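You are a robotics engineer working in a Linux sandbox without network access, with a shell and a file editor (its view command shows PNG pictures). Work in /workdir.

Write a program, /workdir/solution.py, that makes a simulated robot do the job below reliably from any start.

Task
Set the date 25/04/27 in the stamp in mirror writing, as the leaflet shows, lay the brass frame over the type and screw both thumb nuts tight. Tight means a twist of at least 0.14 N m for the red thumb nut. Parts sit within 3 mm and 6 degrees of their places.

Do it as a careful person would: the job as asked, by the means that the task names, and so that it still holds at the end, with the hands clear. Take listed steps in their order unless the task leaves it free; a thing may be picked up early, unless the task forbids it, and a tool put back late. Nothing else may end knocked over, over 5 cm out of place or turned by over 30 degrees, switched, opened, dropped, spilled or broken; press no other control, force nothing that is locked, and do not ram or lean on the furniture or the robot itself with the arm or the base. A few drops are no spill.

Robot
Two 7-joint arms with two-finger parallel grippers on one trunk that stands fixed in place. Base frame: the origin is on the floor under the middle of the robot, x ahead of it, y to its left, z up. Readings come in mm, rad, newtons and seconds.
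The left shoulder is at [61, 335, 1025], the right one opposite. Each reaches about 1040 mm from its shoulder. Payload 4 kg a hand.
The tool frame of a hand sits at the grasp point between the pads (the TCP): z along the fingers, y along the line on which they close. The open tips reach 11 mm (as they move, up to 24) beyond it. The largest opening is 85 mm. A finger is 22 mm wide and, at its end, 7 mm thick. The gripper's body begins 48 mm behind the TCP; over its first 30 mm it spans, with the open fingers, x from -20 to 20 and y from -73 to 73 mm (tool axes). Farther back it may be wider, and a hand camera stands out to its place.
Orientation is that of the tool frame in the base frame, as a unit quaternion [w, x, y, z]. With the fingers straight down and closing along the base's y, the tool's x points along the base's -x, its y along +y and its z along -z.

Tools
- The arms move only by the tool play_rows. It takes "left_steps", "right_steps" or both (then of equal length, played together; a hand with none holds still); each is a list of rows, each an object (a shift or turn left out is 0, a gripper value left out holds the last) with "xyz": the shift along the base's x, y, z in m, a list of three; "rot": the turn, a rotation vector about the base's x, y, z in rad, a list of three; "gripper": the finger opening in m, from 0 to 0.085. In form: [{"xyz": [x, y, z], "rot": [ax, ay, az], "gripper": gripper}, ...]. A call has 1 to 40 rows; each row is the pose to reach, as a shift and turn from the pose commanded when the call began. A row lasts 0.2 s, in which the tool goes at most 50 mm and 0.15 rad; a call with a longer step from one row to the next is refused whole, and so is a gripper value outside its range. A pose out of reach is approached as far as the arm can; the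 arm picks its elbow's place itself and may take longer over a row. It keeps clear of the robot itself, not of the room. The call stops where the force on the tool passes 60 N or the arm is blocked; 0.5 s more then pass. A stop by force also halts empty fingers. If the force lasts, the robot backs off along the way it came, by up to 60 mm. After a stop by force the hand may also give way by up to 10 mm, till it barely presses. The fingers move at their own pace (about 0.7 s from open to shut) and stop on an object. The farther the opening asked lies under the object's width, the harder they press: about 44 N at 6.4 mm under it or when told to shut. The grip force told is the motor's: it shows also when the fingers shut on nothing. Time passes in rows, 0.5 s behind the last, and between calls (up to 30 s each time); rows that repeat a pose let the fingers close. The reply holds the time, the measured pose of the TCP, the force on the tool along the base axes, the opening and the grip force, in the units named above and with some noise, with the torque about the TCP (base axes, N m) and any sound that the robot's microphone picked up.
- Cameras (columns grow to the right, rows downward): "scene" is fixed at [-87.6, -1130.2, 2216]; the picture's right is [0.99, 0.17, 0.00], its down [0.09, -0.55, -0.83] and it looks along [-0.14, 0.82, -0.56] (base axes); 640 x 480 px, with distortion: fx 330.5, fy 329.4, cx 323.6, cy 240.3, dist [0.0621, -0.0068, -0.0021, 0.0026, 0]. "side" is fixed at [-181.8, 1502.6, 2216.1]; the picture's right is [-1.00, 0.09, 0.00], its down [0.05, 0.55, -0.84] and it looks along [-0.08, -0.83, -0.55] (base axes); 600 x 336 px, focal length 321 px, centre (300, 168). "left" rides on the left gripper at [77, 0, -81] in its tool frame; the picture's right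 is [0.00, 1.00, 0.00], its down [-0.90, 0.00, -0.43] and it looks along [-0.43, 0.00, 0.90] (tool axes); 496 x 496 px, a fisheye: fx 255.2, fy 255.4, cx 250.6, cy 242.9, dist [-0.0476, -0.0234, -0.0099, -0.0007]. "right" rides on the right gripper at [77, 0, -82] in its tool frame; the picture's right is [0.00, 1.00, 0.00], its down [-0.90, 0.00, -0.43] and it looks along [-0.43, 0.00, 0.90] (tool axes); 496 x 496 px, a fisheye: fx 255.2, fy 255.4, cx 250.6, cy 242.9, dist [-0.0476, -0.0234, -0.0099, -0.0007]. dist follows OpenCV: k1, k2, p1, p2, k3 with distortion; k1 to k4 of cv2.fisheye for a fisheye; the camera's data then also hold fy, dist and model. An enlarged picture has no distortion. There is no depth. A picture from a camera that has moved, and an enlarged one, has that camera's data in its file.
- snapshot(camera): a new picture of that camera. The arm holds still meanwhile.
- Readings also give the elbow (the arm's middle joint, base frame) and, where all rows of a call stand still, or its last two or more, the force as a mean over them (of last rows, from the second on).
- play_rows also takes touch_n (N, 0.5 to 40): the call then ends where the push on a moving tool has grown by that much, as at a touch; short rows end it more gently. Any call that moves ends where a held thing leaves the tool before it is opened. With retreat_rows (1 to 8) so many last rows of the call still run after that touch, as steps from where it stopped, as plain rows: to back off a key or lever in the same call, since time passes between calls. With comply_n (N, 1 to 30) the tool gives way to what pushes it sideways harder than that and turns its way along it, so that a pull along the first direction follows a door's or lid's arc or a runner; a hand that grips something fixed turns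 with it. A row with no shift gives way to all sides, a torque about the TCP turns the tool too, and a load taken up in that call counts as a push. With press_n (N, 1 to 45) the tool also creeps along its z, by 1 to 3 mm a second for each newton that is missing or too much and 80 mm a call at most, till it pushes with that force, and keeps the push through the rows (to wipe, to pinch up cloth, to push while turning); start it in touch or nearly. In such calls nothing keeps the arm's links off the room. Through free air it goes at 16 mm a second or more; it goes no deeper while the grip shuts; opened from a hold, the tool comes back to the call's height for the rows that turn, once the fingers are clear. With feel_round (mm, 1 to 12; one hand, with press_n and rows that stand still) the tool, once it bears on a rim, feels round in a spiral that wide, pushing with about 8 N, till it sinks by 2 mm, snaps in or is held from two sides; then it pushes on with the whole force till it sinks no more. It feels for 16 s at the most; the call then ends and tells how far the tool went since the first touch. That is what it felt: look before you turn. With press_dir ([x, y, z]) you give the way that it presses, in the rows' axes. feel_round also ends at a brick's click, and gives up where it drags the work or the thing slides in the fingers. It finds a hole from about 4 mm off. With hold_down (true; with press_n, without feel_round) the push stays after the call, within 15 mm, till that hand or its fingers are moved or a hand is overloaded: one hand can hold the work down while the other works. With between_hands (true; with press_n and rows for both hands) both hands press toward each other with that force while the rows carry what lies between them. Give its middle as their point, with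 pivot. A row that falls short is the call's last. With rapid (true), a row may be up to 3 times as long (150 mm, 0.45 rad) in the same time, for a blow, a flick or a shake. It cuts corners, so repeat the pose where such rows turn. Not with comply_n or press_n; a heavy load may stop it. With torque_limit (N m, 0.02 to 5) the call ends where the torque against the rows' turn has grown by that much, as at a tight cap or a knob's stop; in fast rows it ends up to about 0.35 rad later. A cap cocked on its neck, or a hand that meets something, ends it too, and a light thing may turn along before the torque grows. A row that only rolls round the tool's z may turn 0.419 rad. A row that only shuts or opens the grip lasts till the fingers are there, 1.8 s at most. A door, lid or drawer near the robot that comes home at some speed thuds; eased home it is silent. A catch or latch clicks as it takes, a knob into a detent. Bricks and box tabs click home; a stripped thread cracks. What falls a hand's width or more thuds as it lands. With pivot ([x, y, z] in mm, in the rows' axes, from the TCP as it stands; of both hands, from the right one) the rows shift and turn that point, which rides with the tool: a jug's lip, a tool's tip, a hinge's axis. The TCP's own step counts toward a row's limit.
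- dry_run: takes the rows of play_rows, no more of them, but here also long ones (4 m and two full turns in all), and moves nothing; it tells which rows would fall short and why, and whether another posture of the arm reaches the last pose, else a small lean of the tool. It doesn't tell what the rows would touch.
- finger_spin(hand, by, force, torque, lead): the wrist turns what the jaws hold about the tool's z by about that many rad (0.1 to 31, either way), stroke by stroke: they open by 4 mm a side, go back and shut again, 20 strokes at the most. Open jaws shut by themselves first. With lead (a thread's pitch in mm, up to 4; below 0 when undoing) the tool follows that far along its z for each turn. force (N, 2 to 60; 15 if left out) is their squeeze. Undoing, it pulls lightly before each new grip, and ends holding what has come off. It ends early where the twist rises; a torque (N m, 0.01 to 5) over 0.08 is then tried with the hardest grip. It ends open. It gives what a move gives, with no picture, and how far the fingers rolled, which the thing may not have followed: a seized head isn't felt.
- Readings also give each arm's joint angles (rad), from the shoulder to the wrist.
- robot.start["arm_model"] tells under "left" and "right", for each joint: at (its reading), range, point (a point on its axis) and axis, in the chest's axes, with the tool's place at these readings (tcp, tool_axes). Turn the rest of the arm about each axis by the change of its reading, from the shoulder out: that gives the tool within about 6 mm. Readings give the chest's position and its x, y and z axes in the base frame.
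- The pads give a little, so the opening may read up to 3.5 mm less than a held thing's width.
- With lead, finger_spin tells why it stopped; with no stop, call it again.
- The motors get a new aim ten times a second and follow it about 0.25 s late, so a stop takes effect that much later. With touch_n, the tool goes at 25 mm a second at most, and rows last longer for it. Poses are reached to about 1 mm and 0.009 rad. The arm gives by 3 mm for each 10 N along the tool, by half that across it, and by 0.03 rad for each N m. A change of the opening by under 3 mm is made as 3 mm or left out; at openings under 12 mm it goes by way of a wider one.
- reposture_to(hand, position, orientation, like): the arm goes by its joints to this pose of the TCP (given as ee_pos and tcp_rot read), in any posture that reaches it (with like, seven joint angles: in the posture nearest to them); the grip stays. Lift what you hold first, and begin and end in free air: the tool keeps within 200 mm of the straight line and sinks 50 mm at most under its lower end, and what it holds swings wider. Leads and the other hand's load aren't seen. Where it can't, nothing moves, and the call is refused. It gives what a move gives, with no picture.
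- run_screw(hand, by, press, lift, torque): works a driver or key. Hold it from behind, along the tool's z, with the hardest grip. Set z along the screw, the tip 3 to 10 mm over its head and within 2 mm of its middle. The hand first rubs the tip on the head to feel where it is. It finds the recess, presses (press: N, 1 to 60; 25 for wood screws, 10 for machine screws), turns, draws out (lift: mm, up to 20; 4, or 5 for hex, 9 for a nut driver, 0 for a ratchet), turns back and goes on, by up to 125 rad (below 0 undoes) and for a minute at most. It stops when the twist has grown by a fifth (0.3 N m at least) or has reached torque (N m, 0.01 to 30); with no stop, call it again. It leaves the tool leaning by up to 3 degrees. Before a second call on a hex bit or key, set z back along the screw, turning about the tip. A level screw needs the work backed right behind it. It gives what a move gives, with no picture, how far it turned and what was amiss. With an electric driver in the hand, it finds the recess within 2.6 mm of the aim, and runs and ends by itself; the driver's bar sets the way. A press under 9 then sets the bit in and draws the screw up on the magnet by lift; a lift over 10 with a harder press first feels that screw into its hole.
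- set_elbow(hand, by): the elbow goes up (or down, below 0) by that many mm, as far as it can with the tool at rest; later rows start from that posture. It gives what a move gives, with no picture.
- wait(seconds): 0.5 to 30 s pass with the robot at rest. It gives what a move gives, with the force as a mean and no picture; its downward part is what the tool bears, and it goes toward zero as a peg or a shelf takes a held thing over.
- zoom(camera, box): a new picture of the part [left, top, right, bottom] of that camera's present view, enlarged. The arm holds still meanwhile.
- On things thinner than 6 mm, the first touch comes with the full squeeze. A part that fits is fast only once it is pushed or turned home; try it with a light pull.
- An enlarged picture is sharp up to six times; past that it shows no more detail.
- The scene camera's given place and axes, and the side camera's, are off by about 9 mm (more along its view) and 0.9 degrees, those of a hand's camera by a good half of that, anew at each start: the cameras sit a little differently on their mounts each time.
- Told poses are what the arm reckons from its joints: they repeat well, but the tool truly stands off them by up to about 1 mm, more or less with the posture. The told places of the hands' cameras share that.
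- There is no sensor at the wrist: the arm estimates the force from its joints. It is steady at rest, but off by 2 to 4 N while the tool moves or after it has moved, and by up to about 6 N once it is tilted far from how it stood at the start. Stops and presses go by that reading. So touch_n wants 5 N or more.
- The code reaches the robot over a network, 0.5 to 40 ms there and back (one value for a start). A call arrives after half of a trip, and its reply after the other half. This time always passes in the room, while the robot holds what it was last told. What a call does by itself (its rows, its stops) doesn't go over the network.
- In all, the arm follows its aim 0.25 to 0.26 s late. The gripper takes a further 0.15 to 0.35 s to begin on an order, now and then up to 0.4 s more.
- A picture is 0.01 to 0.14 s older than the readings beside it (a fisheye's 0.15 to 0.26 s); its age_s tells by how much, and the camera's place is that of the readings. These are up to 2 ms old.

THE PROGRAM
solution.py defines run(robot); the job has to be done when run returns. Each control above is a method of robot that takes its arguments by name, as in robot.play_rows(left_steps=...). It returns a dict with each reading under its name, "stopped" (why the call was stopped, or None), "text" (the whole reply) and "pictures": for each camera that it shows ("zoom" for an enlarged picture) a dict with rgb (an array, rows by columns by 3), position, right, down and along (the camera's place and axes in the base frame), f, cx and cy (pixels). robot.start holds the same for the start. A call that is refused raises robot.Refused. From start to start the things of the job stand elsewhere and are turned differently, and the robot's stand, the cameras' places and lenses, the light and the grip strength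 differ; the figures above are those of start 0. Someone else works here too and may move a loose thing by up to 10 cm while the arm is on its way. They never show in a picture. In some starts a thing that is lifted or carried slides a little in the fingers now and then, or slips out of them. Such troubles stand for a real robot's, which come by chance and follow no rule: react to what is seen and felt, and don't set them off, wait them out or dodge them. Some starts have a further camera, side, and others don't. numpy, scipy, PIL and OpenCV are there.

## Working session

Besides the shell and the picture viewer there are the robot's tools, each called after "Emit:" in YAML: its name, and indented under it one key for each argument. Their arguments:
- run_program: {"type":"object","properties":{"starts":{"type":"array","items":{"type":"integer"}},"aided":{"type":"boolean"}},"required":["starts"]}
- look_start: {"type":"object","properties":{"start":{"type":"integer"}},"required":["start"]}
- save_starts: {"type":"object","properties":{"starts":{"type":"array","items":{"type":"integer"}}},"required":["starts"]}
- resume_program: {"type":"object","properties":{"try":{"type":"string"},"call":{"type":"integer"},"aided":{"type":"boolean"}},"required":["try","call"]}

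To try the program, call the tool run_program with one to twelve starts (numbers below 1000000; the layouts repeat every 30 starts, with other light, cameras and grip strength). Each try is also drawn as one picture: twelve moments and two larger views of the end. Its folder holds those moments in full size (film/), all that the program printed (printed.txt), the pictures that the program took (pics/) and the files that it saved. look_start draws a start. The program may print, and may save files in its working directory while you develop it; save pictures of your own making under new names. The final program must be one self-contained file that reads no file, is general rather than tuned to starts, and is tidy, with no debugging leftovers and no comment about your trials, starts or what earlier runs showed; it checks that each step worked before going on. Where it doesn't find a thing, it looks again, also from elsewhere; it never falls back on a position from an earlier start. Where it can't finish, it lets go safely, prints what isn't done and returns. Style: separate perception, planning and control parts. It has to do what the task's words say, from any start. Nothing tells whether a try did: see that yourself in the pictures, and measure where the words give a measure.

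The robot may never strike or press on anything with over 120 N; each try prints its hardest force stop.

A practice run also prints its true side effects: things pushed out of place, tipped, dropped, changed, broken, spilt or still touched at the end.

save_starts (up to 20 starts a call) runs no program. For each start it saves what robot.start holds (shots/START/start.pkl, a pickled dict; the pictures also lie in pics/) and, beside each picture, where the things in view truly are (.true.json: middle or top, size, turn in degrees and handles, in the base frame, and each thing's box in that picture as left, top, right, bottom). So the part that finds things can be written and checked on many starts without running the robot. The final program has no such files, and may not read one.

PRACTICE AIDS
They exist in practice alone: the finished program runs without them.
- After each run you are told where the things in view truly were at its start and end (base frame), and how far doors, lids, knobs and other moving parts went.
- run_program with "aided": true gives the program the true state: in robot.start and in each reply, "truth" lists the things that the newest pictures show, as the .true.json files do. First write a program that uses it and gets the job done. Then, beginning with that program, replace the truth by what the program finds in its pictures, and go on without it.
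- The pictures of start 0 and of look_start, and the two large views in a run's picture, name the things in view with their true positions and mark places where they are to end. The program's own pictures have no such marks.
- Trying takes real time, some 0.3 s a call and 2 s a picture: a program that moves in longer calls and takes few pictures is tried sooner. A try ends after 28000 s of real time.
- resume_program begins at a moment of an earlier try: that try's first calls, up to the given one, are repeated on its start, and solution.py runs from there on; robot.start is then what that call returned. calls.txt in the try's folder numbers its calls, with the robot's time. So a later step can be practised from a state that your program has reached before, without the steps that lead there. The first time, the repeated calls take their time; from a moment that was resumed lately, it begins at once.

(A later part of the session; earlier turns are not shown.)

View /workdir/pics/m.png

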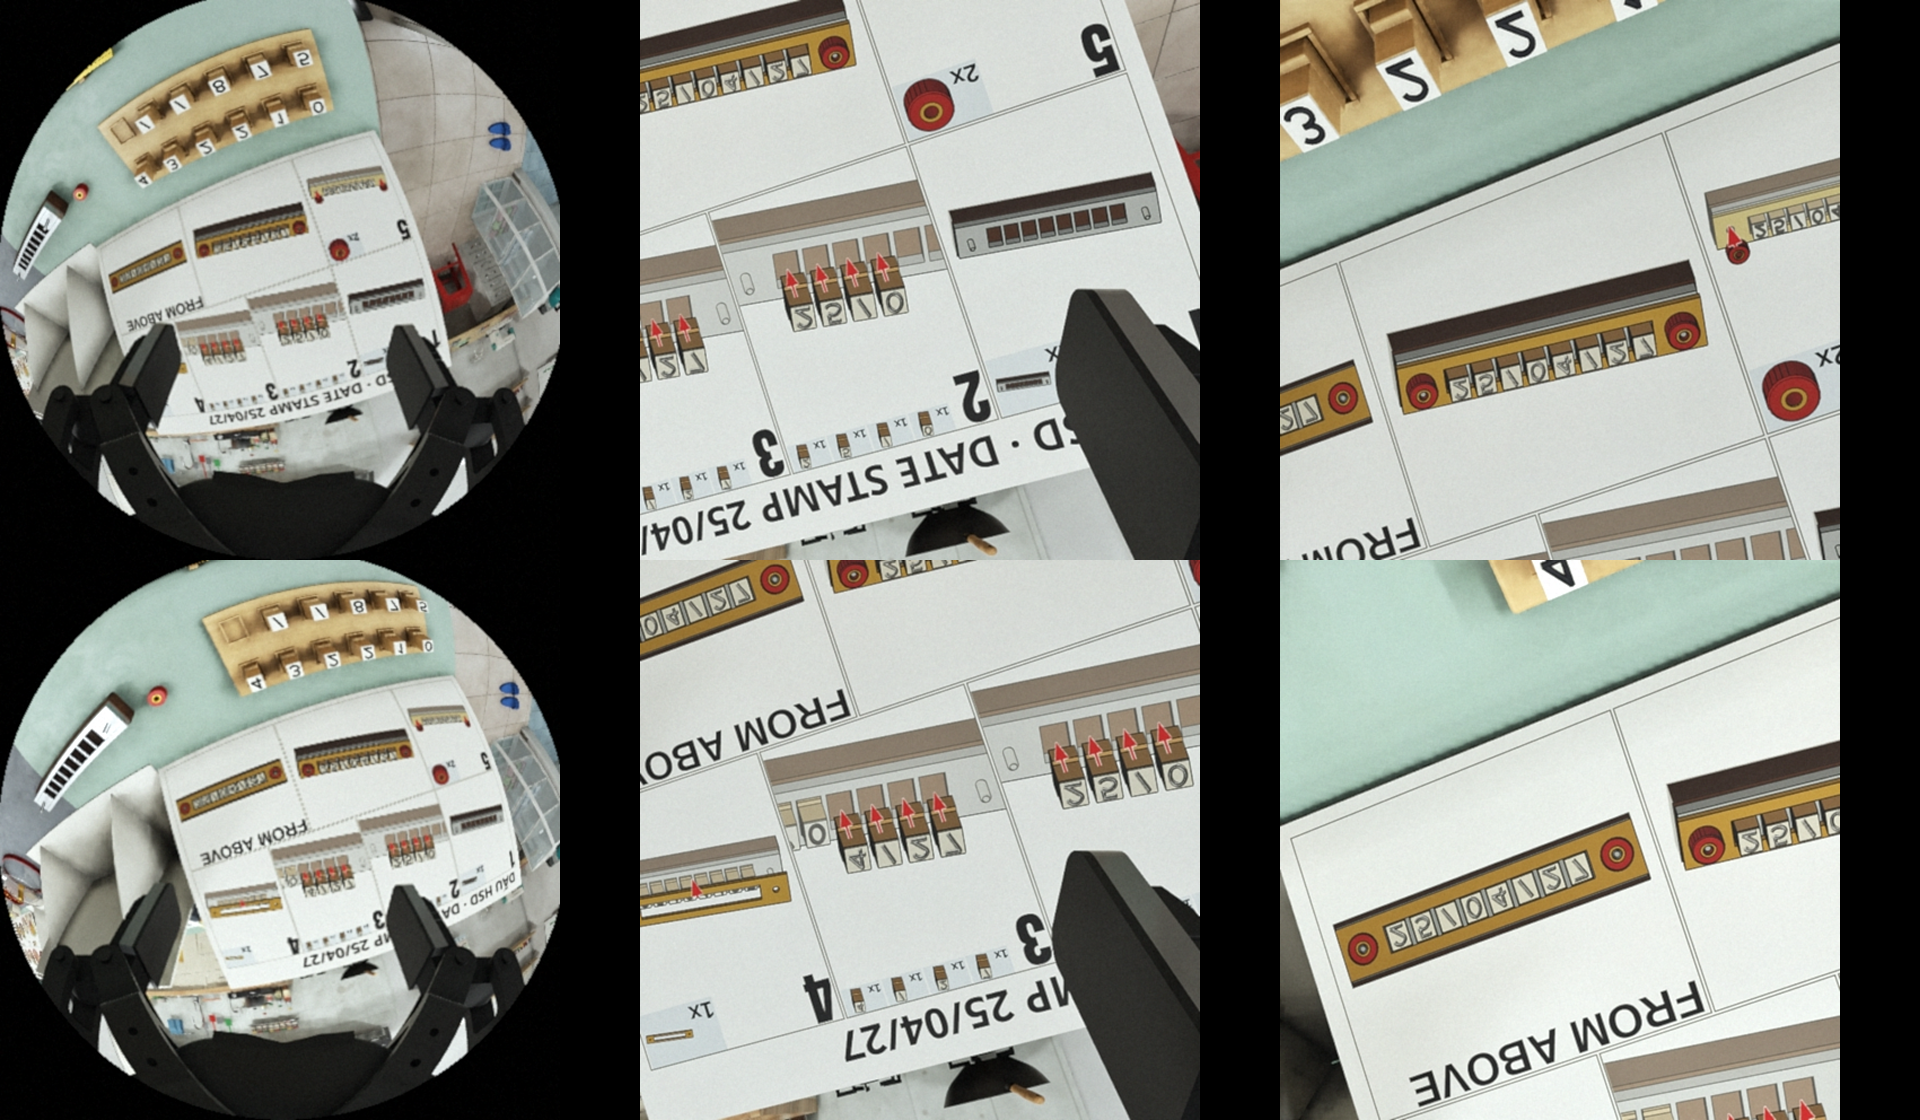

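Emit:
run_program:
  starts: [112,113,114,115,116,117,118,119,120,121,122,123]

```text
start 112: the program ran to its end; ended at 995 s after 534 calls; force stops 0; side effects: stamp frame is still touched; stamp nut1 is still touched; picture: runs/036_start112/film.png
truly, at the start (base frame, mm): date stamp holder middle [696.0, -488.0, 745.0], turned -151.0 degrees; zero type middle [754.0, -247.0, 744.0], turned -135.0 degrees; two type middle [700.0, -301.0, 744.0], turned -135.0 degrees; two type middle [673.0, -328.0, 744.0], turned -135.0 degrees; four type middle [619.0, -381.0, 744.0], turned -135.0 degrees; five type middle [714.0, -207.0, 744.0], turned -135.0 degrees; seven type middle [687.0, -234.0, 744.0], turned -135.0 degrees; slash type middle [633.0, -288.0, 744.0], turned -135.0 degrees; slash type middle [606.0, -315.0, 744.0], turned -135.0 degrees; brass clamp frame middle [485.0, -498.0, 732.0], turned -143.0 degrees; red thumb nut middle [514.0, -578.0, 726.0], turned 87.0 degrees; red thumb nut middle [586.0, -598.0, 726.0], turned 3.0 degrees; frame rest middle [485.0, -498.0, 725.0], turned -143.0 degrees; drinking water tap middle [520.0, 67.0, 807.0], turned to 0.0 degrees (shut 0.0, open 25.0); three type middle [646.0, -354.0, 744.0], turned -135.0 degrees; mango pouch middle [349.0, 348.0, 902.0], turned -43.0 degrees
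truly, at the end (base frame, mm): date stamp holder middle [671.0, -401.0, 752.0], turned -159.0 degrees; zero type middle [663.0, -403.0, 767.0], turned -159.0 degrees; two type middle [714.0, -384.0, 763.0], turned -159.0 degrees; two type middle [613.0, -423.0, 771.0], turned -159.0 degrees; four type middle [680.0, -397.0, 766.0], turned -159.0 degrees; five type middle [630.0, -416.0, 769.0], turned -159.0 degrees; seven type middle [730.0, -377.0, 762.0], turned -159.0 degrees; slash type middle [697.0, -390.0, 765.0], turned -159.0 degrees; slash type middle [646.0, -410.0, 768.0], turned -159.0 degrees; brass clamp frame middle [672.0, -399.0, 765.0], turned -159.0 degrees; red thumb nut middle [755.0, -368.0, 767.0], turned 67.0 degrees; red thumb nut middle [589.0, -433.0, 779.0], turned 67.0 degrees; one type middle [727.0, -271.0, 744.0], turned -135.0 degrees; three type middle [646.0, -351.0, 744.0], turned -135.0 degrees; type rack middle [667.0, -291.0, 726.0], turned -135.0 degrees; eight type middle [661.0, -258.0, 744.0], turned -135.0 degrees
truly, parts that move: drinking water tap turns from 0 (shut) to 25 (open) degrees: 0 at the start, 0 to 0 on the way, 0 at the end
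Looking again: the nut is not on its stud.
Putting the nut right.
Looking again: the arm did not get to its goal.
Looking again: the arm was stopped: stopped in row 3 (right hand): the arm was blocked (hand on something outside); the commanded pose is now the measured one.
Looking again: the arm did not get to its goal.
Looking again: the arm was stopped: stopped in row 3 (right hand): the arm was blocked (hand on something outside); the commanded pose is now the measured one.
Stopped: the arm did not get to its goal. Not done: putting on both nuts, tightening the nuts.
The hand could not be taken clear: the arm did not get to its goal

start 113: the program ran to its end; ended at 973 s after 513 calls; force stops 0; side effects: none; picture: runs/036_start113/film.png
truly, at the start (base frame, mm): date stamp holder middle [708.0, -401.0, 745.0], turned -153.0 degrees; zero type middle [716.0, -249.0, 744.0], turned -139.0 degrees; two type middle [659.0, -299.0, 744.0], turned -139.0 degrees; two type middle [630.0, -324.0, 744.0], turned -139.0 degrees; four type middle [573.0, -374.0, 744.0], turned -139.0 degrees; five type middle [680.0, -207.0, 744.0], turned -139.0 degrees; seven type middle [651.0, -232.0, 744.0], turned -139.0 degrees; slash type middle [594.0, -281.0, 744.0], turned -139.0 degrees; slash type middle [565.0, -306.0, 744.0], turned -139.0 degrees; brass clamp frame middle [398.0, -495.0, 732.0], turned -129.0 degrees; red thumb nut middle [563.0, -589.0, 726.0], turned 152.0 degrees; red thumb nut middle [476.0, -371.0, 726.0], turned -12.0 degrees; drinking water tap middle [484.0, 103.0, 807.0], turned to 0.0 degrees (shut 0.0, open 25.0); frame rest middle [398.0, -495.0, 725.0], turned -129.0 degrees; mango pouch middle [314.0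, 384.0, 902.0], turned -43.0 degrees; mailer leaflet middle [510.0, -857.0, 853.0], turned 45.0 degrees
truly, at the end (base frame, mm): date stamp holder middle [695.0, -393.0, 745.0], turned -156.0 degrees; zero type middle [687.0, -397.0, 760.0], turned -156.0 degrees; two type middle [736.0, -375.0, 760.0], turned -156.0 degrees; two type middle [637.0, -418.0, 760.0], turned -157.0 degrees; four type middle [703.0, -390.0, 760.0], turned -156.0 degrees; five type middle [654.0, -411.0, 760.0], turned -156.0 degrees; seven type middle [752.0, -368.0, 760.0], turned -156.0 degrees; slash type middle [719.0, -382.0, 760.0], turned -156.0 degrees; slash type middle [670.0, -404.0, 760.0], turned -156.0 degrees; brass clamp frame middle [695.0, -393.0, 758.0], turned -156.0 degrees; red thumb nut middle [776.0, -358.0, 767.0], turned 156.0 degrees; red thumb nut middle [613.0, -429.0, 767.0], turned -3.0 degrees; three type middle [602.0, -349.0, 744.0], turned -139.0 degrees; frame rest middle [398.0, -495.0, 725.0], turned -129.0 degrees; type rack middle [626.0, -290.0, 726.0], turned -139.0 degrees; eight type middle [622.0, -257.0, 744.0], turned -139.0 degrees
truly, parts that move: drinking water tap turns from 0 (shut) to 25 (open) degrees: 0 at the start, 0 to 0 on the way, 0 at the end

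start 114: the program ran to its end; ended at 877 s after 444 calls; force stops 0; side effects: none; picture: runs/036_start114/film.png
truly, at the start (base frame, mm): date stamp holder middle [631.0, -533.0, 745.0], turned -141.0 degrees; zero type middle [758.0, -303.0, 744.0], turned -136.0 degrees; two type middle [703.0, -356.0, 744.0], turned -136.0 degrees; two type middle [676.0, -383.0, 744.0], turned -136.0 degrees; four type middle [621.0, -436.0, 744.0], turned -136.0 degrees; five type middle [718.0, -263.0, 744.0], turned -136.0 degrees; seven type middle [691.0, -290.0, 744.0], turned -136.0 degrees; slash type middle [637.0, -343.0, 744.0], turned -136.0 degrees; slash type middle [610.0, -369.0, 744.0], turned -136.0 degrees; brass clamp frame middle [455.0, -555.0, 732.0], turned -123.0 degrees; red thumb nut middle [575.0, -316.0, 726.0], turned 51.0 degrees; red thumb nut middle [505.0, -672.0, 726.0], turned -147.0 degrees; drinking water tap middle [520.0, 67.0, 807.0], turned to 0.0 degrees (shut 0.0, open 25.0); frame rest middle [455.0, -555.0, 725.0], turned -123.0 degrees; three type middle [649.0, -409.0, 744.0], turned -136.0 degrees; eight type middle [664.0, -316.0, 744.0], turned -136.0 degrees
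truly, at the end (base frame, mm): date stamp holder middle [633.0, -535.0, 745.0], turned -141.0 degrees; zero type middle [626.0, -540.0, 760.0], turned -142.0 degrees; two type middle [668.0, -506.0, 760.0], turned -142.0 degrees; two type middle [583.0, -574.0, 760.0], turned -141.0 degrees; four type middle [640.0, -529.0, 760.0], turned -142.0 degrees; five type middle [598.0, -563.0, 760.0], turned -141.0 degrees; seven type middle [682.0, -495.0, 760.0], turned -141.0 degrees; slash type middle [654.0, -518.0, 760.0], turned -142.0 degrees; slash type middle [612.0, -551.0, 760.0], turned -142.0 degrees; brass clamp frame middle [632.0, -534.0, 758.0], turned -141.0 degrees; red thumb nut middle [702.0, -479.0, 767.0], turned 77.0 degrees; red thumb nut middle [563.0, -590.0, 767.0], turned 57.0 degrees; three type middle [649.0, -409.0, 744.0], turned -136.0 degrees; frame rest middle [455.0, -555.0, 725.0], turned -123.0 degrees; eight type middle [664.0, -316.0, 744.0], turned -136.0 degrees; type rack middle [670.0, -349.0, 726.0], turned -136.0 degrees
truly, parts that move: drinking water tap turns from 0 (shut) to 25 (open) degrees: 0 at the start, 0 to 0 on the way, 0 at the end

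start 115: the program ran to its end; ended at 921 s after 484 calls; force stops 0; side effects: none; picture: runs/036_start115/film.png
truly, at the start (base frame, mm): date stamp holder middle [746.0, 318.0, 745.0], turned -62.0 degrees; zero type middle [622.0, 438.0, 744.0], turned -86.0 degrees; two type middle [627.0, 363.0, 744.0], turned -86.0 degrees; two type middle [630.0, 325.0, 744.0], turned -86.0 degrees; four type middle [636.0, 249.0, 744.0], turned -86.0 degrees; five type middle [566.0, 434.0, 744.0], turned -86.0 degrees; seven type middle [569.0, 396.0, 744.0], turned -86.0 degrees; slash type middle [575.0, 321.0, 744.0], turned -86.0 degrees; slash type middle [577.0, 283.0, 744.0], turned -86.0 degrees; brass clamp frame middle [601.0, 47.0, 732.0], turned -108.0 degrees; red thumb nut middle [734.0, 25.0, 726.0], turned -10.0 degrees; red thumb nut middle [723.0, 91.0, 726.0], turned -156.0 degrees; drinking water tap middle [220.0, 515.0, 807.0], turned to 0.0 degrees (shut 0.0, open 25.0); eight type middle [572.0, 358.0, 744.0], turned -86.0 degrees; one type middle [625.0, 401.0, 744.0], turned -86.0 degrees; type rack middle [601.0, 342.0, 726.0], turned -86.0 degrees
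truly, at the end (base frame, mm): date stamp holder middle [736.0, 323.0, 745.0], turned -68.0 degrees; zero type middle [740.0, 315.0, 760.0], turned -68.0 degrees; two type middle [761.0, 265.0, 760.0], turned -68.0 degrees; two type middle [720.0, 365.0, 760.0], turned -68.0 degrees; four type middle [733.0, 332.0, 760.0], turned -68.0 degrees; five type middle [754.0, 282.0, 760.0], turned -68.0 degrees; seven type middle [713.0, 382.0, 760.0], turned -68.0 degrees; slash type middle [727.0, 348.0, 760.0], turned -68.0 degrees; slash type middle [747.0, 298.0, 760.0], turned -68.0 degrees; brass clamp frame middle [737.0, 324.0, 758.0], turned -68.0 degrees; red thumb nut middle [703.0, 405.0, 767.0], turned 116.0 degrees; red thumb nut middle [770.0, 241.0, 767.0], turned 100.0 degrees; three type middle [633.0, 287.0, 744.0], turned -86.0 degrees; frame rest middle [601.0, 47.0, 725.0], turned -108.0 degrees; type rack middle [601.0, 342.0, 726.0], turned -86.0 degrees; eight type middle [572.0, 358.0, 744.0], turned -86.0 degrees
truly, parts that move: drinking water tap turns from 0 (shut) to 25 (open) degrees: 0 at the start, 0 to 0 on the way, 0 at the end

start 116: the program ran to its end; ended at 1147 s after 591 calls; force stops 0; side effects: none; picture: runs/036_start116/film.png
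truly, at the start (base frame, mm): date stamp holder middle [720.0, 211.0, 745.0], turned 95.0 degrees; zero type middle [616.0, 427.0, 744.0], turned -91.0 degrees; two type middle [615.0, 351.0, 744.0], turned -91.0 degrees; two type middle [614.0, 313.0, 744.0], turned -91.0 degrees; four type middle [612.0, 237.0, 744.0], turned -91.0 degrees; five type middle [560.0, 428.0, 744.0], turned -91.0 degrees; seven type middle [559.0, 390.0, 744.0], turned -91.0 degrees; slash type middle [558.0, 314.0, 744.0], turned -91.0 degrees; slash type middle [557.0, 276.0, 744.0], turned -91.0 degrees; brass clamp frame middle [611.0, 88.0, 732.0], turned -85.0 degrees; red thumb nut middle [687.0, -34.0, 726.0], turned 80.0 degrees; red thumb nut middle [754.0, -35.0, 726.0], turned 27.0 degrees; frame rest middle [611.0, 88.0, 725.0], turned -85.0 degrees; drinking water tap middle [220.0, 515.0, 807.0], turned to 0.0 degrees (shut 0.0, open 25.0); eight type middle [559.0, 352.0, 744.0], turned -91.0 degrees; one type middle [615.0, 389.0, 744.0], turned -91.0 degrees
truly, at the end (base frame, mm): date stamp holder middle [725.0, 206.0, 745.0], turned 96.0 degrees; zero type middle [726.0, 197.0, 760.0], turned -84.0 degrees; two type middle [731.0, 144.0, 760.0], turned -84.0 degrees; two type middle [720.0, 251.0, 760.0], turned -84.0 degrees; four type middle [724.0, 215.0, 760.0], turned -84.0 degrees; five type middle [729.0, 161.0, 760.0], turned -84.0 degrees; seven type middle [718.0, 269.0, 760.0], turned -84.0 degrees; slash type middle [727.0, 179.0, 760.0], turned -84.0 degrees; slash type middle [722.0, 233.0, 760.0], turned -84.0 degrees; brass clamp frame middle [724.0, 207.0, 758.0], turned -84.0 degrees; red thumb nut middle [716.0, 295.0, 767.0], turned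 173.0 degrees; red thumb nut middle [734.0, 118.0, 767.0], turned -37.0 degrees; frame rest middle [611.0, 88.0, 725.0], turned -85.0 degrees; three type middle [613.0, 275.0, 744.0], turned -91.0 degrees; type rack middle [586.0, 332.0, 726.0], turned -91.0 degrees; date stamp leaflet middle [929.0, 280.0, 853.0], turned -90.0 degrees
truly, parts that move: drinking water tap turns from 0 (shut) to 25 (open) degrees: 0 at the start, 0 to 0 on the way, 0 at the end
Looking again: the type does not sit in its pocket.
Putting the type '4' right.

start 117: the program ran to its end; ended at 1109 s after 582 calls; force stops 0; side effects: none; picture: runs/036_start117/film.png
truly, at the start (base frame, mm): date stamp holder middle [702.0, 30.0, 745.0], turned -123.0 degrees; zero type middle [668.0, 480.0, 744.0], turned -85.0 degrees; two type middle [675.0, 404.0, 744.0], turned -85.0 degrees; two type middle [679.0, 366.0, 744.0], turned -85.0 degrees; four type middle [686.0, 290.0, 744.0], turned -85.0 degrees; five type middle [613.0, 474.0, 744.0], turned -85.0 degrees; seven type middle [616.0, 437.0, 744.0], turned -85.0 degrees; slash type middle [623.0, 361.0, 744.0], turned -85.0 degrees; slash type middle [627.0, 323.0, 744.0], turned -85.0 degrees; brass clamp frame middle [571.0, 88.0, 732.0], turned -96.0 degrees; red thumb nut middle [758.0, 268.0, 726.0], turned -97.0 degrees; red thumb nut middle [541.0, 408.0, 726.0], turned -129.0 degrees; eight type middle [620.0, 399.0, 744.0], turned -85.0 degrees; frame rest middle [571.0, 88.0, 725.0], turned -96.0 degrees; three type middle [682.0, 328.0, 744.0], turned -85.0 degrees; type rack middle [649.0, 382.0, 726.0], turned -85.0 degrees
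truly, at the end (base frame, mm): date stamp holder middle [696.0, 35.0, 745.0], turned -125.0 degrees; zero type middle [690.0, 28.0, 760.0], turned -125.0 degrees; two type middle [721.0, 72.0, 760.0], turned -125.0 degrees; two type middle [659.0, -17.0, 760.0], turned -125.0 degrees; four type middle [700.0, 42.0, 760.0], turned -125.0 degrees; five type middle [670.0, -2.0, 760.0], turned -125.0 degrees; seven type middle [731.0, 87.0, 760.0], turned -125.0 degrees; slash type middle [711.0, 57.0, 760.0], turned -125.0 degrees; slash type middle [680.0, 13.0, 760.0], turned -125.0 degrees; brass clamp frame middle [695.0, 36.0, 758.0], turned -125.0 degrees; red thumb nut middle [645.0, -38.0, 767.0], turned 134.0 degrees; red thumb nut middle [747.0, 108.0, 767.0], turned 53.0 degrees; three type middle [682.0, 328.0, 744.0], turned -85.0 degrees; frame rest middle [571.0, 88.0, 725.0], turned -96.0 degrees; eight type middle [620.0, 399.0, 744.0], turned -85.0 degrees; type rack middle [649.0, 382.0, 726.0], turned -85.0 degrees
Looking again: the arm was stopped: stopped in row 7 (left hand): the held thing left the tool; the commanded pose is now the measured one.
Putting the type '/' right.

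start 118: the program ran to its end; ended at 1001 s after 534 calls; force stops 0; side effects: none; picture: runs/036_start118/film.png
truly, at the start (base frame, mm): date stamp holder middle [509.0, -540.0, 745.0], turned -153.0 degrees; zero type middle [703.0, -230.0, 744.0], turned -146.0 degrees; two type middle [640.0, -273.0, 744.0], turned -146.0 degrees; two type middle [609.0, -294.0, 744.0], turned -146.0 degrees; four type middle [546.0, -336.0, 744.0], turned -146.0 degrees; five type middle [672.0, -184.0, 744.0], turned -146.0 degrees; seven type middle [641.0, -205.0, 744.0], turned -146.0 degrees; slash type middle [578.0, -248.0, 744.0], turned -146.0 degrees; slash type middle [546.0, -269.0, 744.0], turned -146.0 degrees; brass clamp frame middle [390.0, -423.0, 732.0], turned -118.0 degrees; red thumb nut middle [523.0, -410.0, 726.0], turned 50.0 degrees; red thumb nut middle [622.0, -414.0, 726.0], turned -28.0 degrees; drinking water tap middle [449.0, 138.0, 807.0], turned to 0.0 degrees (shut 0.0, open 25.0); frame rest middle [390.0, -423.0, 725.0], turned -118.0 degrees; three type middle [577.0, -315.0, 744.0], turned -146.0 degrees; mailer leaflet middle [475.0, -821.0, 853.0], turned 45.0 degrees
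truly, at the end (base frame, mm): date stamp holder middle [515.0, -540.0, 745.0], turned -155.0 degrees; zero type middle [506.0, -544.0, 760.0], turned -155.0 degrees; two type middle [555.0, -521.0, 760.0], turned -155.0 degrees; two type middle [457.0, -567.0, 760.0], turned -155.0 degrees; four type middle [523.0, -536.0, 760.0], turned -155.0 degrees; five type middle [473.0, -559.0, 760.0], turned -155.0 degrees; seven type middle [571.0, -513.0, 760.0], turned -155.0 degrees; slash type middle [539.0, -528.0, 760.0], turned -155.0 degrees; slash type middle [490.0, -551.0, 760.0], turned -155.0 degrees; brass clamp frame middle [514.0, -539.0, 758.0], turned -155.0 degrees; red thumb nut middle [434.0, -578.0, 767.0], turned 74.0 degrees; red thumb nut middle [595.0, -502.0, 767.0], turned -25.0 degrees; frame rest middle [390.0, -423.0, 725.0], turned -118.0 degrees; three type middle [577.0, -315.0, 744.0], turned -146.0 degrees; type rack middle [609.0, -260.0, 726.0], turned -146.0 degrees; eight type middle [609.0, -226.0, 744.0], turned -146.0 degrees
truly, parts that move: drinking water tap turns from 0 (shut) to 25 (open) degrees: 0 at the start, 0 to 0 on the way, 0 at the end

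start 119: the program ran to its end; ended at 921 s after 474 calls; force stops 0; side effects: none; picture: runs/036_start119/film.png
truly, at the start (base frame, mm): date stamp holder middle [600.0, -436.0, 745.0], turned -136.0 degrees; zero type middle [673.0, -187.0, 744.0], turned -128.0 degrees; two type middle [627.0, -247.0, 744.0], turned -128.0 degrees; two type middle [603.0, -277.0, 744.0], turned -128.0 degrees; four type middle [557.0, -337.0, 744.0], turned -128.0 degrees; five type middle [629.0, -152.0, 744.0], turned -128.0 degrees; seven type middle [606.0, -182.0, 744.0], turned -128.0 degrees; slash type middle [559.0, -242.0, 744.0], turned -128.0 degrees; slash type middle [536.0, -272.0, 744.0], turned -128.0 degrees; brass clamp frame middle [391.0, -537.0, 732.0], turned -125.0 degrees; red thumb nut middle [757.0, -302.0, 726.0], turned -43.0 degrees; red thumb nut middle [441.0, -597.0, 726.0], turned -132.0 degrees; frame rest middle [391.0, -537.0, 725.0], turned -125.0 degrees; drinking water tap middle [449.0, 138.0, 807.0], turned to 0.0 degrees (shut 0.0, open 25.0); mailer leaflet middle [475.0, -821.0, 853.0], turned 45.0 degrees; three type middle [580.0, -307.0, 744.0], turned -128.0 degrees
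truly, at the end (base frame, mm): date stamp holder middle [607.0, -435.0, 745.0], turned -137.0 degrees; zero type middle [600.0, -441.0, 760.0], turned -137.0 degrees; two type middle [640.0, -404.0, 760.0], turned -137.0 degrees; two type middle [561.0, -477.0, 760.0], turned -137.0 degrees; four type middle [613.0, -429.0, 760.0], turned -137.0 degrees; five type middle [574.0, -465.0, 760.0], turned -137.0 degrees; seven type middle [653.0, -392.0, 760.0], turned -137.0 degrees; slash type middle [627.0, -417.0, 760.0], turned -137.0 degrees; slash type middle [587.0, -453.0, 760.0], turned -137.0 degrees; brass clamp frame middle [607.0, -434.0, 758.0], turned -137.0 degrees; red thumb nut middle [673.0, -375.0, 767.0], turned -46.0 degrees; red thumb nut middle [542.0, -495.0, 767.0], turned -90.0 degrees; three type middle [580.0, -307.0, 744.0], turned -128.0 degrees; frame rest middle [391.0, -537.0, 725.0], turned -125.0 degrees; type rack middle [593.0, -244.0, 726.0], turned -128.0 degrees; eight type middle [583.0, -212.0, 744.0], turned -128.0 degrees
truly, parts that move: drinking water tap turns from 0 (shut) to 25 (open) degrees: 0 at the start, 0 to 0 on the way, 0 at the end

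start 120: the program ran to its end; ended at 911 s after 459 calls; force stops 0; side effects: none; picture: runs/036_start120/film.png
truly, at the start (base frame, mm): date stamp holder middle [760.0, 163.0, 745.0], turned 92.0 degrees; zero type middle [686.0, 389.0, 744.0], turned -93.0 degrees; two type middle [682.0, 313.0, 744.0], turned -93.0 degrees; two type middle [680.0, 275.0, 744.0], turned -93.0 degrees; four type middle [676.0, 199.0, 744.0], turned -93.0 degrees; five type middle [630.0, 392.0, 744.0], turned -93.0 degrees; seven type middle [628.0, 354.0, 744.0], turned -93.0 degrees; slash type middle [624.0, 278.0, 744.0], turned -93.0 degrees; slash type middle [622.0, 240.0, 744.0], turned -93.0 degrees; brass clamp frame middle [613.0, 49.0, 732.0], turned -99.0 degrees; red thumb nut middle [767.0, 330.0, 726.0], turned -19.0 degrees; red thumb nut middle [819.0, 0.0, 726.0], turned 159.0 degrees; eight type middle [626.0, 316.0, 744.0], turned -93.0 degrees; one type middle [684.0, 351.0, 744.0], turned -93.0 degrees; type rack middle [653.0, 295.0, 726.0], turned -93.0 degrees; drinking water tap middle [270.0, 465.0, 807.0], turned to 0.0 degrees (shut 0.0, open 25.0)
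truly, at the end (base frame, mm): date stamp holder middle [748.0, 176.0, 745.0], turned 79.0 degrees; zero type middle [746.0, 168.0, 760.0], turned -101.0 degrees; two type middle [756.0, 220.0, 760.0], turned -101.0 degrees; two type middle [736.0, 115.0, 760.0], turned -101.0 degrees; four type middle [749.0, 185.0, 760.0], turned -101.0 degrees; five type middle [739.0, 132.0, 760.0], turned -101.0 degrees; seven type middle [759.0, 238.0, 760.0], turned -101.0 degrees; slash type middle [753.0, 203.0, 760.0], turned -101.0 degrees; slash type middle [743.0, 150.0, 760.0], turned -101.0 degrees; brass clamp frame middle [747.0, 177.0, 758.0], turned -101.0 degrees; red thumb nut middle [765.0, 264.0, 767.0], turned -24.0 degrees; red thumb nut middle [731.0, 89.0, 767.0], turned 136.0 degrees; frame rest middle [613.0, 49.0, 725.0], turned -99.0 degrees; three type middle [677.0, 237.0, 744.0], turned -93.0 degrees; type rack middle [652.0, 295.0, 726.0], turned -93.0 degrees; eight type middle [625.0, 316.0, 744.0], turned -93.0 degrees
truly, parts that move: drinking water tap turns from 0 (shut) to 25 (open) degrees: 0 at the start, 0 to 0 on the way, 0 at the end

start 121: the program ran to its end; ended at 1042 s after 541 calls; force stops 0; side effects: none; picture: runs/036_start121/film.png
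truly, at the start (base frame, mm): date stamp holder middle [790.0, 337.0, 745.0], turned -110.0 degrees; zero type middle [668.0, 449.0, 744.0], turned -89.0 degrees; two type middle [669.0, 373.0, 744.0], turned -89.0 degrees; two type middle [669.0, 335.0, 744.0], turned -89.0 degrees; four type middle [671.0, 259.0, 744.0], turned -89.0 degrees; five type middle [612.0, 448.0, 744.0], turned -89.0 degrees; seven type middle [612.0, 410.0, 744.0], turned -89.0 degrees; slash type middle [613.0, 334.0, 744.0], turned -89.0 degrees; slash type middle [614.0, 296.0, 744.0], turned -89.0 degrees; brass clamp frame middle [643.0, 62.0, 732.0], turned -103.0 degrees; red thumb nut middle [796.0, 83.0, 726.0], turned 154.0 degrees; red thumb nut middle [574.0, 60.0, 726.0], turned -157.0 degrees; drinking water tap middle [270.0, 515.0, 807.0], turned to 0.0 degrees (shut 0.0, open 25.0); eight type middle [613.0, 372.0, 744.0], turned -89.0 degrees; one type middle [668.0, 411.0, 744.0], turned -89.0 degrees; frame rest middle [643.0, 62.0, 725.0], turned -103.0 degrees
truly, at the end (base frame, mm): date stamp holder middle [757.0, 321.0, 745.0], turned -101.0 degrees; zero type middle [756.0, 312.0, 760.0], turned -101.0 degrees; two type middle [766.0, 365.0, 760.0], turned -101.0 degrees; two type middle [746.0, 259.0, 760.0], turned -101.0 degrees; four type middle [759.0, 329.0, 760.0], turned -101.0 degrees; five type middle [749.0, 276.0, 760.0], turned -101.0 degrees; seven type middle [770.0, 383.0, 760.0], turned -101.0 degrees; slash type middle [753.0, 294.0, 760.0], turned -101.0 degrees; slash type middle [763.0, 348.0, 760.0], turned -101.0 degrees; brass clamp frame middle [757.0, 321.0, 758.0], turned -101.0 degrees; red thumb nut middle [740.0, 234.0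, 767.0], turned 59.0 degrees; red thumb nut middle [774.0, 408.0, 767.0], turned -68.0 degrees; frame rest middle [643.0, 62.0, 725.0], turned -103.0 degrees; three type middle [670.0, 297.0, 744.0], turned -89.0 degrees; type rack middle [641.0, 353.0, 726.0], turned -89.0 degrees; eight type middle [613.0, 372.0, 744.0], turned -89.0 degrees
truly, parts that move: drinking water tap turns from 0 (shut) to 25 (open) degrees: 0 at the start, 0 to 0 on the way, 0 at the end

start 122: the program ran to its end; ended at 1027 s after 532 calls; force stops 0; side effects: none; picture: runs/036_start122/film.png
truly, at the start (base frame, mm): date stamp holder middle [783.0, 199.0, 745.0], turned -73.0 degrees; zero type middle [688.0, 377.0, 744.0], turned -91.0 degrees; two type middle [687.0, 301.0, 744.0], turned -91.0 degrees; two type middle [686.0, 263.0, 744.0], turned -91.0 degrees; four type middle [685.0, 187.0, 744.0], turned -91.0 degrees; five type middle [632.0, 378.0, 744.0], turned -91.0 degrees; seven type middle [632.0, 340.0, 744.0], turned -91.0 degrees; slash type middle [630.0, 264.0, 744.0], turned -91.0 degrees; slash type middle [630.0, 226.0, 744.0], turned -91.0 degrees; brass clamp frame middle [685.0, -33.0, 732.0], turned -89.0 degrees; red thumb nut middle [799.0, 11.0, 726.0], turned 54.0 degrees; red thumb nut middle [591.0, 43.0, 726.0], turned 111.0 degrees; eight type middle [631.0, 302.0, 744.0], turned -91.0 degrees; one type middle [688.0, 339.0, 744.0], turned -91.0 degrees; type rack middle [659.0, 282.0, 726.0], turned -91.0 degrees; three type middle [686.0, 225.0, 744.0], turned -91.0 degrees
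truly, at the end (base frame, mm): date stamp holder middle [758.0, 253.0, 745.0], turned -91.0 degrees; zero type middle [758.0, 244.0, 760.0], turned -91.0 degrees; two type middle [759.0, 298.0, 760.0], turned -91.0 degrees; two type middle [757.0, 190.0, 760.0], turned -91.0 degrees; four type middle [758.0, 262.0, 760.0], turned -91.0 degrees; five type middle [757.0, 208.0, 760.0], turned -91.0 degrees; seven type middle [759.0, 316.0, 760.0], turned -91.0 degrees; slash type middle [758.0, 280.0, 760.0], turned -91.0 degrees; slash type middle [757.0, 226.0, 760.0], turned -91.0 degrees; brass clamp frame middle [757.0, 253.0, 758.0], turned -91.0 degrees; red thumb nut middle [757.0, 164.0, 767.0], turned -29.0 degrees; red thumb nut middle [760.0, 342.0, 767.0], turned -154.0 degrees; three type middle [686.0, 225.0, 744.0], turned -91.0 degrees; frame rest middle [685.0, -33.0, 725.0], turned -89.0 degrees; type rack middle [659.0, 282.0, 726.0], turned -91.0 degrees; eight type middle [631.0, 302.0, 744.0], turned -91.0 degrees

start 123: the program ran to its end; ended at 953 s after 487 calls; force stops 0; side effects: none; picture: runs/036_start123/film.png
truly, at the start (base frame, mm): date stamp holder middle [506.0, 515.0, 745.0], turned 132.0 degrees; zero type middle [229.0, 637.0, 744.0], turned -35.0 degrees; two type middle [291.0, 594.0, 744.0], turned -35.0 degrees; two type middle [322.0, 572.0, 744.0], turned -35.0 degrees; four type middle [384.0, 528.0, 744.0], turned -35.0 degrees; five type middle [197.0, 592.0, 744.0], turned -35.0 degrees; seven type middle [228.0, 570.0, 744.0], turned -35.0 degrees; slash type middle [290.0, 526.0, 744.0], turned -35.0 degrees; slash type middle [321.0, 504.0, 744.0], turned -35.0 degrees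; brass clamp frame middle [528.0, 381.0, 732.0], turned -52.0 degrees; red thumb nut middle [596.0, 403.0, 726.0], turned 86.0 degrees; red thumb nut middle [420.0, 625.0, 726.0], turned -178.0 degrees; date stamp leaflet middle [565.0, 749.0, 853.0], turned -45.0 degrees; three type middle [353.0, 550.0, 744.0], turned -35.0 degrees; frame rest middle [528.0, 381.0, 725.0], turned -52.0 degrees; type rack middle [291.0, 560.0, 726.0], turned -35.0 degrees
truly, at the end (base frame, mm): date stamp holder middle [510.0, 512.0, 745.0], turned 131.0 degrees; zero type middle [516.0, 505.0, 760.0], turned -49.0 degrees; two type middle [480.0, 546.0, 760.0], turned -49.0 degrees; two type middle [551.0, 464.0, 760.0], turned -49.0 degrees; four type middle [504.0, 519.0, 760.0], turned -49.0 degrees; five type middle [539.0, 478.0, 760.0], turned -49.0 degrees; seven type middle [468.0, 559.0, 760.0], turned -49.0 degrees; slash type middle [492.0, 532.0, 760.0], turned -48.0 degrees; slash type middle [528.0, 492.0, 760.0], turned -49.0 degrees; brass clamp frame middle [509.0, 512.0, 758.0], turned -49.0 degrees; red thumb nut middle [568.0, 445.0, 767.0], turned 79.0 degrees; red thumb nut middle [451.0, 579.0, 767.0], turned -48.0 degrees; three type middle [353.0, 550.0, 744.0], turned -35.0 degrees; frame rest middle [528.0, 381.0, 725.0], turned -52.0 degrees; eight type middle [259.0, 548.0, 744.0], turned -35.0 degrees; type rack middle [291.0, 560.0, 726.0], turned -35.0 degrees
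```

```bash
cd /workdir; cat > sh.py <<'E'
import sys,glob,cv2,numpy as np
# sh.py RUN FROM TO [cols] [size]: the run's pictures with call numbers in this range
r,a,b=sys.argv[1],int(sys.argv[2]),int(sys.argv[3]);n=int(sys.argv[4]) if len(sys.argv)>4 else 5;S=int(sys.argv[5]) if len(sys.argv)>5 else 330
num=lambda p:int(p.split('/')[-1].split('_')[0])
T=[]
for f in sorted(glob.glob(f'runs/{r}/pics/*.png'),key=num):
    if a<=num(f)<=b:
        im=cv2.imread(f);s=S/max(im.shape[:2]);im=cv2.resize(im,None,fx=s,fy=s,interpolation=cv2.INTER_AREA);c=np.zeros((S,S,3),np.uint8);c[:im.shape[0],:im.shape[1]]=im[:S,:S]
        cv2.putText(c,str(num(f)),(2,16),0,0.6,(255,0,255),2);T.append(c)
while len(T)%n: T.append(T[0]*0)
cv2.imwrite('pics/m.png',np.vstack([np.hstack(T[i:i+n]) for i in range(0,len(T),n)]))
E
grep -v play_rows runs/036_start112/calls.txt | tail -50 | awk '{printf "%s:%s:%s ", $1,$2,$4}'; echo; grep -v play_rows runs/036_start116/calls.txt | head -70 | awk '{printf "%s:%s ", $1,$4}'
```

```text
129:181.5:zoom 131:182.8:zoom 135:188.5:zoom 137:191.2:zoom 141:196.9:zoom 146:204.5:zoom 197:335.5:zoom 236:434.9:zoom 239:440.2:zoom 243:447.1:zoom 248:453.9:zoom 299:584.4:zoom 341:692.3:zoom 344:695.0:zoom 356:714.1:zoom 359:718.8:zoom 371:738.4:zoom 374:743.6:zoom 386:764.6:zoom 389:769.3:zoom 401:788.3:zoom 404:793.1:zoom 416:811.6:zoom 419:816.7:zoom 431:836.4:zoom 434:841.6:zoom 446:861.7:zoom 449:866.8:zoom 461:886.4:zoom 464:891.5:zoom 476:911.5:zoom 478:914.3:snapshot 480:916.2:snapshot 482:918.1:snapshot 484:921.4:zoom 486:925.9:zoom 488:927.7:zoom 490:929.2:zoom 492:932.6:zoom 494:934.3:zoom 496:935.9:zoom 498:939.2:zoom 500:940.9:zoom 502:942.4:zoom 504:945.9:zoom 506:947.6:zoom 508:949.2:zoom 510:953.4:zoom 512:955.0:zoom 514:956.6:zoom 
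3:zoom 4:zoom 6:snapshot 8:snapshot 10:snapshot 12:zoom 14:zoom 15:zoom 17:zoom 21:zoom 23:zoom 27:zoom 29:zoom 33:zoom 35:zoom 39:zoom 41:zoom 45:zoom 47:zoom 51:zoom 53:zoom 57:zoom 59:zoom 63:zoom 65:zoom 69:zoom 71:zoom 74:zoom 77:zoom 81:zoom 83:snapshot 85:snapshot 87:snapshot 89:zoom 91:zoom 92:zoom 94:zoom 96:zoom 98:zoom 100:zoom 102:zoom 104:zoom 106:zoom 108:zoom 110:zoom 112:zoom 114:zoom 116:zoom 124:zoom 126:zoom 128:zoom 130:zoom 132:zoom 136:zoom 138:zoom 142:zoom 144:zoom 148:zoom 150:zoom 153:zoom 157:zoom 159:zoom 163:zoom 165:zoom 169:zoom 171:zoom 175:zoom 177:zoom 181:zoom 183:zoom 
```

```bash
cd /workdir; python3 sh.py 036_start112 340 514 7 260
```

```text
(no output)
```

View /workdir/pics/m.png

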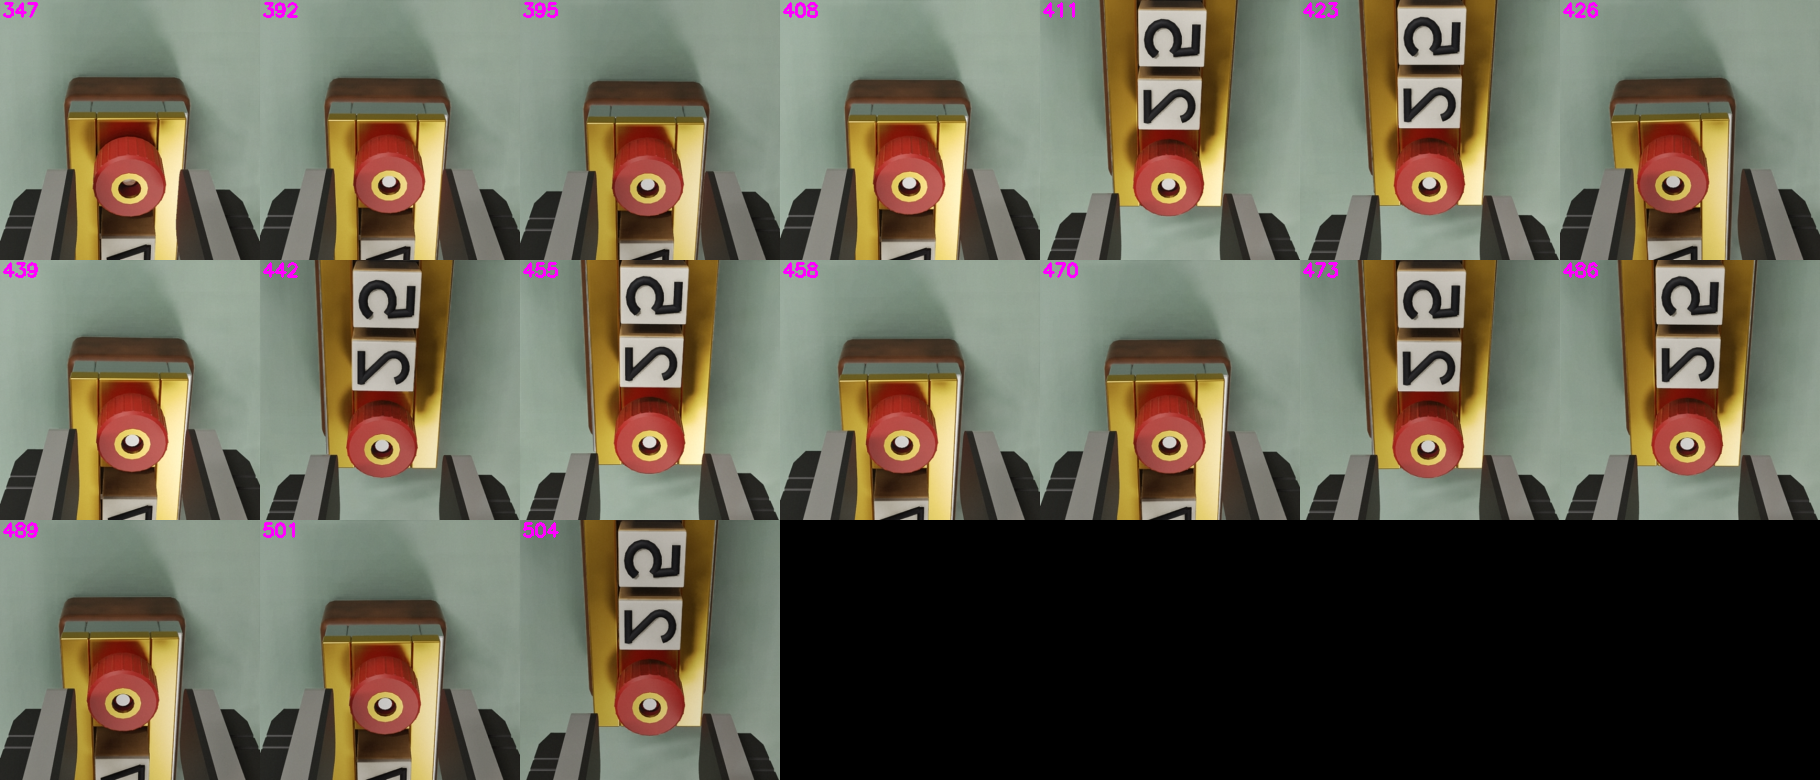

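```bash
cd /workdir; python3 sh.py 036_start112 500 700 7 260; ls runs/036_start112/pics | tail -70 | tr '\n' ' '; cat runs/036_start112/pics/504_zoom.json; cat src/z_devtap.py; cat mkresume.py
```

```text
411_zoom.json 411_zoom.png 423_zoom.json 423_zoom.png 426_zoom.json 426_zoom.png 439_zoom.json 439_zoom.png 442_zoom.json 442_zoom.png 455_zoom.json 455_zoom.png 458_zoom.json 458_zoom.png 470_zoom.json 470_zoom.png 473_zoom.json 473_zoom.png 486_zoom.json 486_zoom.png 489_zoom.json 489_zoom.png 501_zoom.json 501_zoom.png 504_zoom.json 504_zoom.png 517_zoom.json 517_zoom.png 520_zoom.json 520_zoom.png 532_zoom.json 532_zoom.png 534_right.json 534_right.png 536_right.json 536_right.png 538_right.json 538_right.png 541_zoom.json 541_zoom.png 543_zoom.json 543_zoom.png 545_zoom.json 545_zoom.png 547_zoom.json 547_zoom.png 549_zoom.json 549_zoom.png 551_zoom.json 551_zoom.png 553_zoom.json 553_zoom.png 555_zoom.json 555_zoom.png 557_zoom.json 557_zoom.png 559_zoom.json 559_zoom.png 561_zoom.json 561_zoom.png 563_zoom.json 563_zoom.png 565_zoom.json 565_zoom.png 567_zoom.json 567_zoom.png 569_zoom.json 569_zoom.png 571_zoom.json 571_zoom.png {"position": [671.9, -490.3, 891.6], "right": [0.4714, -0.8819, -0.0002], "down": [-0.797, -0.4261, 0.4281], "along": [-0.3775, -0.2016, -0.9037], "f": 843.5, "cx": 231.7, "cy": 284.6, "age_s": 0.194}

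class Tap:
    """development only: logs every call and pickles the replies"""
    def __init__(s, robot):
        s.r=robot; s.start=robot.start; s.Refused=robot.Refused; s.log=[('start',{},robot.start)]
    def __getattr__(s, name):
        f=getattr(s.r,name)
        def call(**k):
            o=f(**k); s.log.append((name,k,o))
            side='left' if 'left_steps' in k else 'right' if 'right_steps' in k else k.get('hand',getattr(s,'side','left'))
            s.side=side
            if name not in('zoom','snapshot','dry_run'):
                extra=[l for l in o['text'].split('\n') if not l.startswith(('time_s','left_','right_','chest','left joints allow','right joints allow'))]
                LOG(f"  #{len(s.log)-1} t={o['time_s']} {name} {({a:(len(b) if 'steps' in a else b) for a,b in k.items()})} p={o[side+'_ee_pos']} F={o[side+'_wrist_force']} T={o[side+'_ft_torque']} w={o[side+'_gripper_width']} g={o[side+'_gripper_force']} j={np.round(o[side+'_joint angles'],2).tolist()} {' '.join(extra)}")
            else: LOG(f"  #{len(s.log)-1} {name} {k if name!='dry_run' else o['text']}")
            return o
        return call
def show(p): return np.r_[p[:3,3],np.degrees(Rotation.from_matrix(p[:3,:3]).as_euler('xyz'))].round(2)
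LINES=[];FITS=[]
def LOG(*a): LINES.append(' '.join(map(str,a)))
_print=print
def print(*a): LOG('!!',*a);_print(f'#{len(TAP.log)-1}',*a)
def _wrap(cls,name):
    f=getattr(cls,name)
    def g(self,*a,**k):
        LOG('>',name,[x for x in a if isinstance(x,(int,float,str))])
        o=f(self,*a,**k)
        if isinstance(o,(int,float,tuple,np.floating,np.bool_)): LOG('<',name,o)
        return o
    g.__name__=name;setattr(cls,name,g)
for _n in [n for n in vars(Job) if callable(getattr(Job,n)) and n not in('__init__','go','go_look','holds','tool_for','stamp','solids','middle_of','attempt','type_grip','frame_grip','track_load','track_stamp','grasp','release')]: _wrap(Job,_n)
import copy
STATES=[]
def _keep(name):
    f=getattr(Job,name)
    def g(self,*a,**k):
        if self.arm is not None:
            A={k:v for k,v in self.arm.__dict__.items() if k not in('robot','reading','lens')}
            J={k:(v.name if isinstance(v,Kind) else v) for k,v in self.__dict__.items() if k not in('robot','arm','bench','survey')}
            STATES.append(copy.deepcopy((len(TAP.log)-1,name,[x for x in a if isinstance(x,(int,str))],A,self.bench.__dict__,J)))
        return f(self,*a,**k)
    g.__name__=name;setattr(Job,name,g)
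for _n in('look_round','set_type','lay_frame','put_nut_on','run_nut_down','tighten','bring_holder_near'): _keep(_n)
_wrap(Arm,'lower');_wrap(Arm,'calibrate')
_measure=measure
def measure(view,outline,guess,ranges,freedom,solids=()):
    f=_measure(view,outline,guess,ranges,freedom,solids)
    n=next((k for k in('FACE','FRAME','NUT','STUD','BUSH','TIP') if globals()[k] is outline),'TYPE' if any(outline is t.outline for t in TYPES.values()) else 'STAMP')
    FITS.append((len(TAP.log)-1,n,view.camera,view.tool,view.opening,outline.__dict__,guess,f.pose,ranges,freedom,solids))
    LOG(f'    fit{len(FITS)-1}',n,show(f.pose),'d',show(np.linalg.inv(guess)@f.pose),f'q={f.quality:.2f} n={f.count}')
    return f
_track_held=track_held
def track_held(view,outline,guess,freedom):
    n0=len(FITS);f=_track_held(view,outline,guess,freedom)
    if len(FITS)==n0:
        n='FRAME' if outline is FRAME else 'NUT' if outline is NUT else 'TYPE'
        FITS.append((len(TAP.log)-1,n,view.camera,view.tool,view.opening,outline.__dict__,guess,f.pose,None,freedom,()))
        LOG(f'    fit{len(FITS)-1}',n,show(f.pose),'d',show(np.linalg.inv(guess)@f.pose),f'q={f.quality:.2f} n={f.count} SLID')
    return f
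_read_face=read_face
def read_face(top,grey,pixel,yaws):
    r=_read_face(top,grey,pixel,yaws)
    if len(yaws)==1: LOG('    face',r[1],round(r[0],2),show(np.linalg.inv(top.pose)@r[2])[:2])
    return r
_run=run
def run(robot):
    import pickle,traceback
    global TAP
    np.set_printoptions(suppress=True,linewidth=200,precision=2)
    TAP=Tap(robot)
    try: globals().get('RESUME',_run)(TAP)
    except Exception: print(traceback.format_exc()[-900:])
    finally:
        pickle.dump(TAP.log,open('log.pkl','wb'));pickle.dump(STATES,open('states.pkl','wb'));pickle.dump(FITS,open('fits.pkl','wb'));open('log.txt','w').write('\n'.join(LINES))
# mkresume.py run call codefile : solution.py = src + tap + restored job + experiment(job)
from fv import *
import os,base64,subprocess
run,call,code=sys.argv[1],int(sys.argv[2]),sys.argv[3]
L,F=loadfits(run)
if os.path.exists(f'runs/{run}/states.pkl'):
    S=[s for s in pickle.load(open(f'runs/{run}/states.pkl','rb')) if s[0]==call][0];_,_,_,A,B,J=S
else:
    class R: start=L[0][2]
    side=[k['camera'] for n,k,o in L if n=='zoom'][0];arm=Arm(R,side);f=[f for f in F if f[0]<=call and f[1]=='STAMP'][-1]
    arm.mount=np.linalg.inv(f[3])@f[2];arm.reading=[o for n,k,o in L[:call+1] if n=='play_rows'][-1];arm.aim=arm.tool
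    A={k:v for k,v in arm.__dict__.items() if k not in('robot','reading','lens')}
    mat=find_mat([Arm(R,s).view_of(R.start['pictures'][s]) for s in('left','right')])
    b=Bench(at_height(mat,f[7][2,3]-HOLDER_HEIGHT),arm.shoulder);b.holder=f[7];B=b.__dict__
    J=dict(surveys=1,types_set=8,frame_laid=True,nuts_on={1,-1},nuts_down={1,-1})
lens={k:v for k,v in next(o['pictures'][A['side']] for n,k,o in L if A['side'] in o.get('pictures',{})).items() if k!='rgb'}
blob=base64.b64encode(pickle.dumps((A,B,J,lens))).decode()
subprocess.run('./build.sh')
open('solution.py','a').write(f'''
def RESUME(robot):
    import pickle,base64
    A,B,J,lens=pickle.loads(base64.b64decode("{blob}"))
    job=Job(robot);job.__dict__.update(J);job.load={{k.name:k for k in (*TYPES.values(),A_NUT,A_FRAME,A_HOLDER)}}.get(job.load)
    job.arm=Arm.__new__(Arm);job.arm.__dict__.update(A,robot=robot,reading=robot.start,lens=dict(lens,rgb=np.zeros((496,496,3),np.uint8)))
    job.bench=Bench(B['mat'],B['shoulder']);job.bench.__dict__.update(B)
    if job.arm.side+'_ee_pos' not in robot.start: job.arm.reading=robot.wait(seconds=0.5)
    experiment(job)
'''+open(code).read())
```

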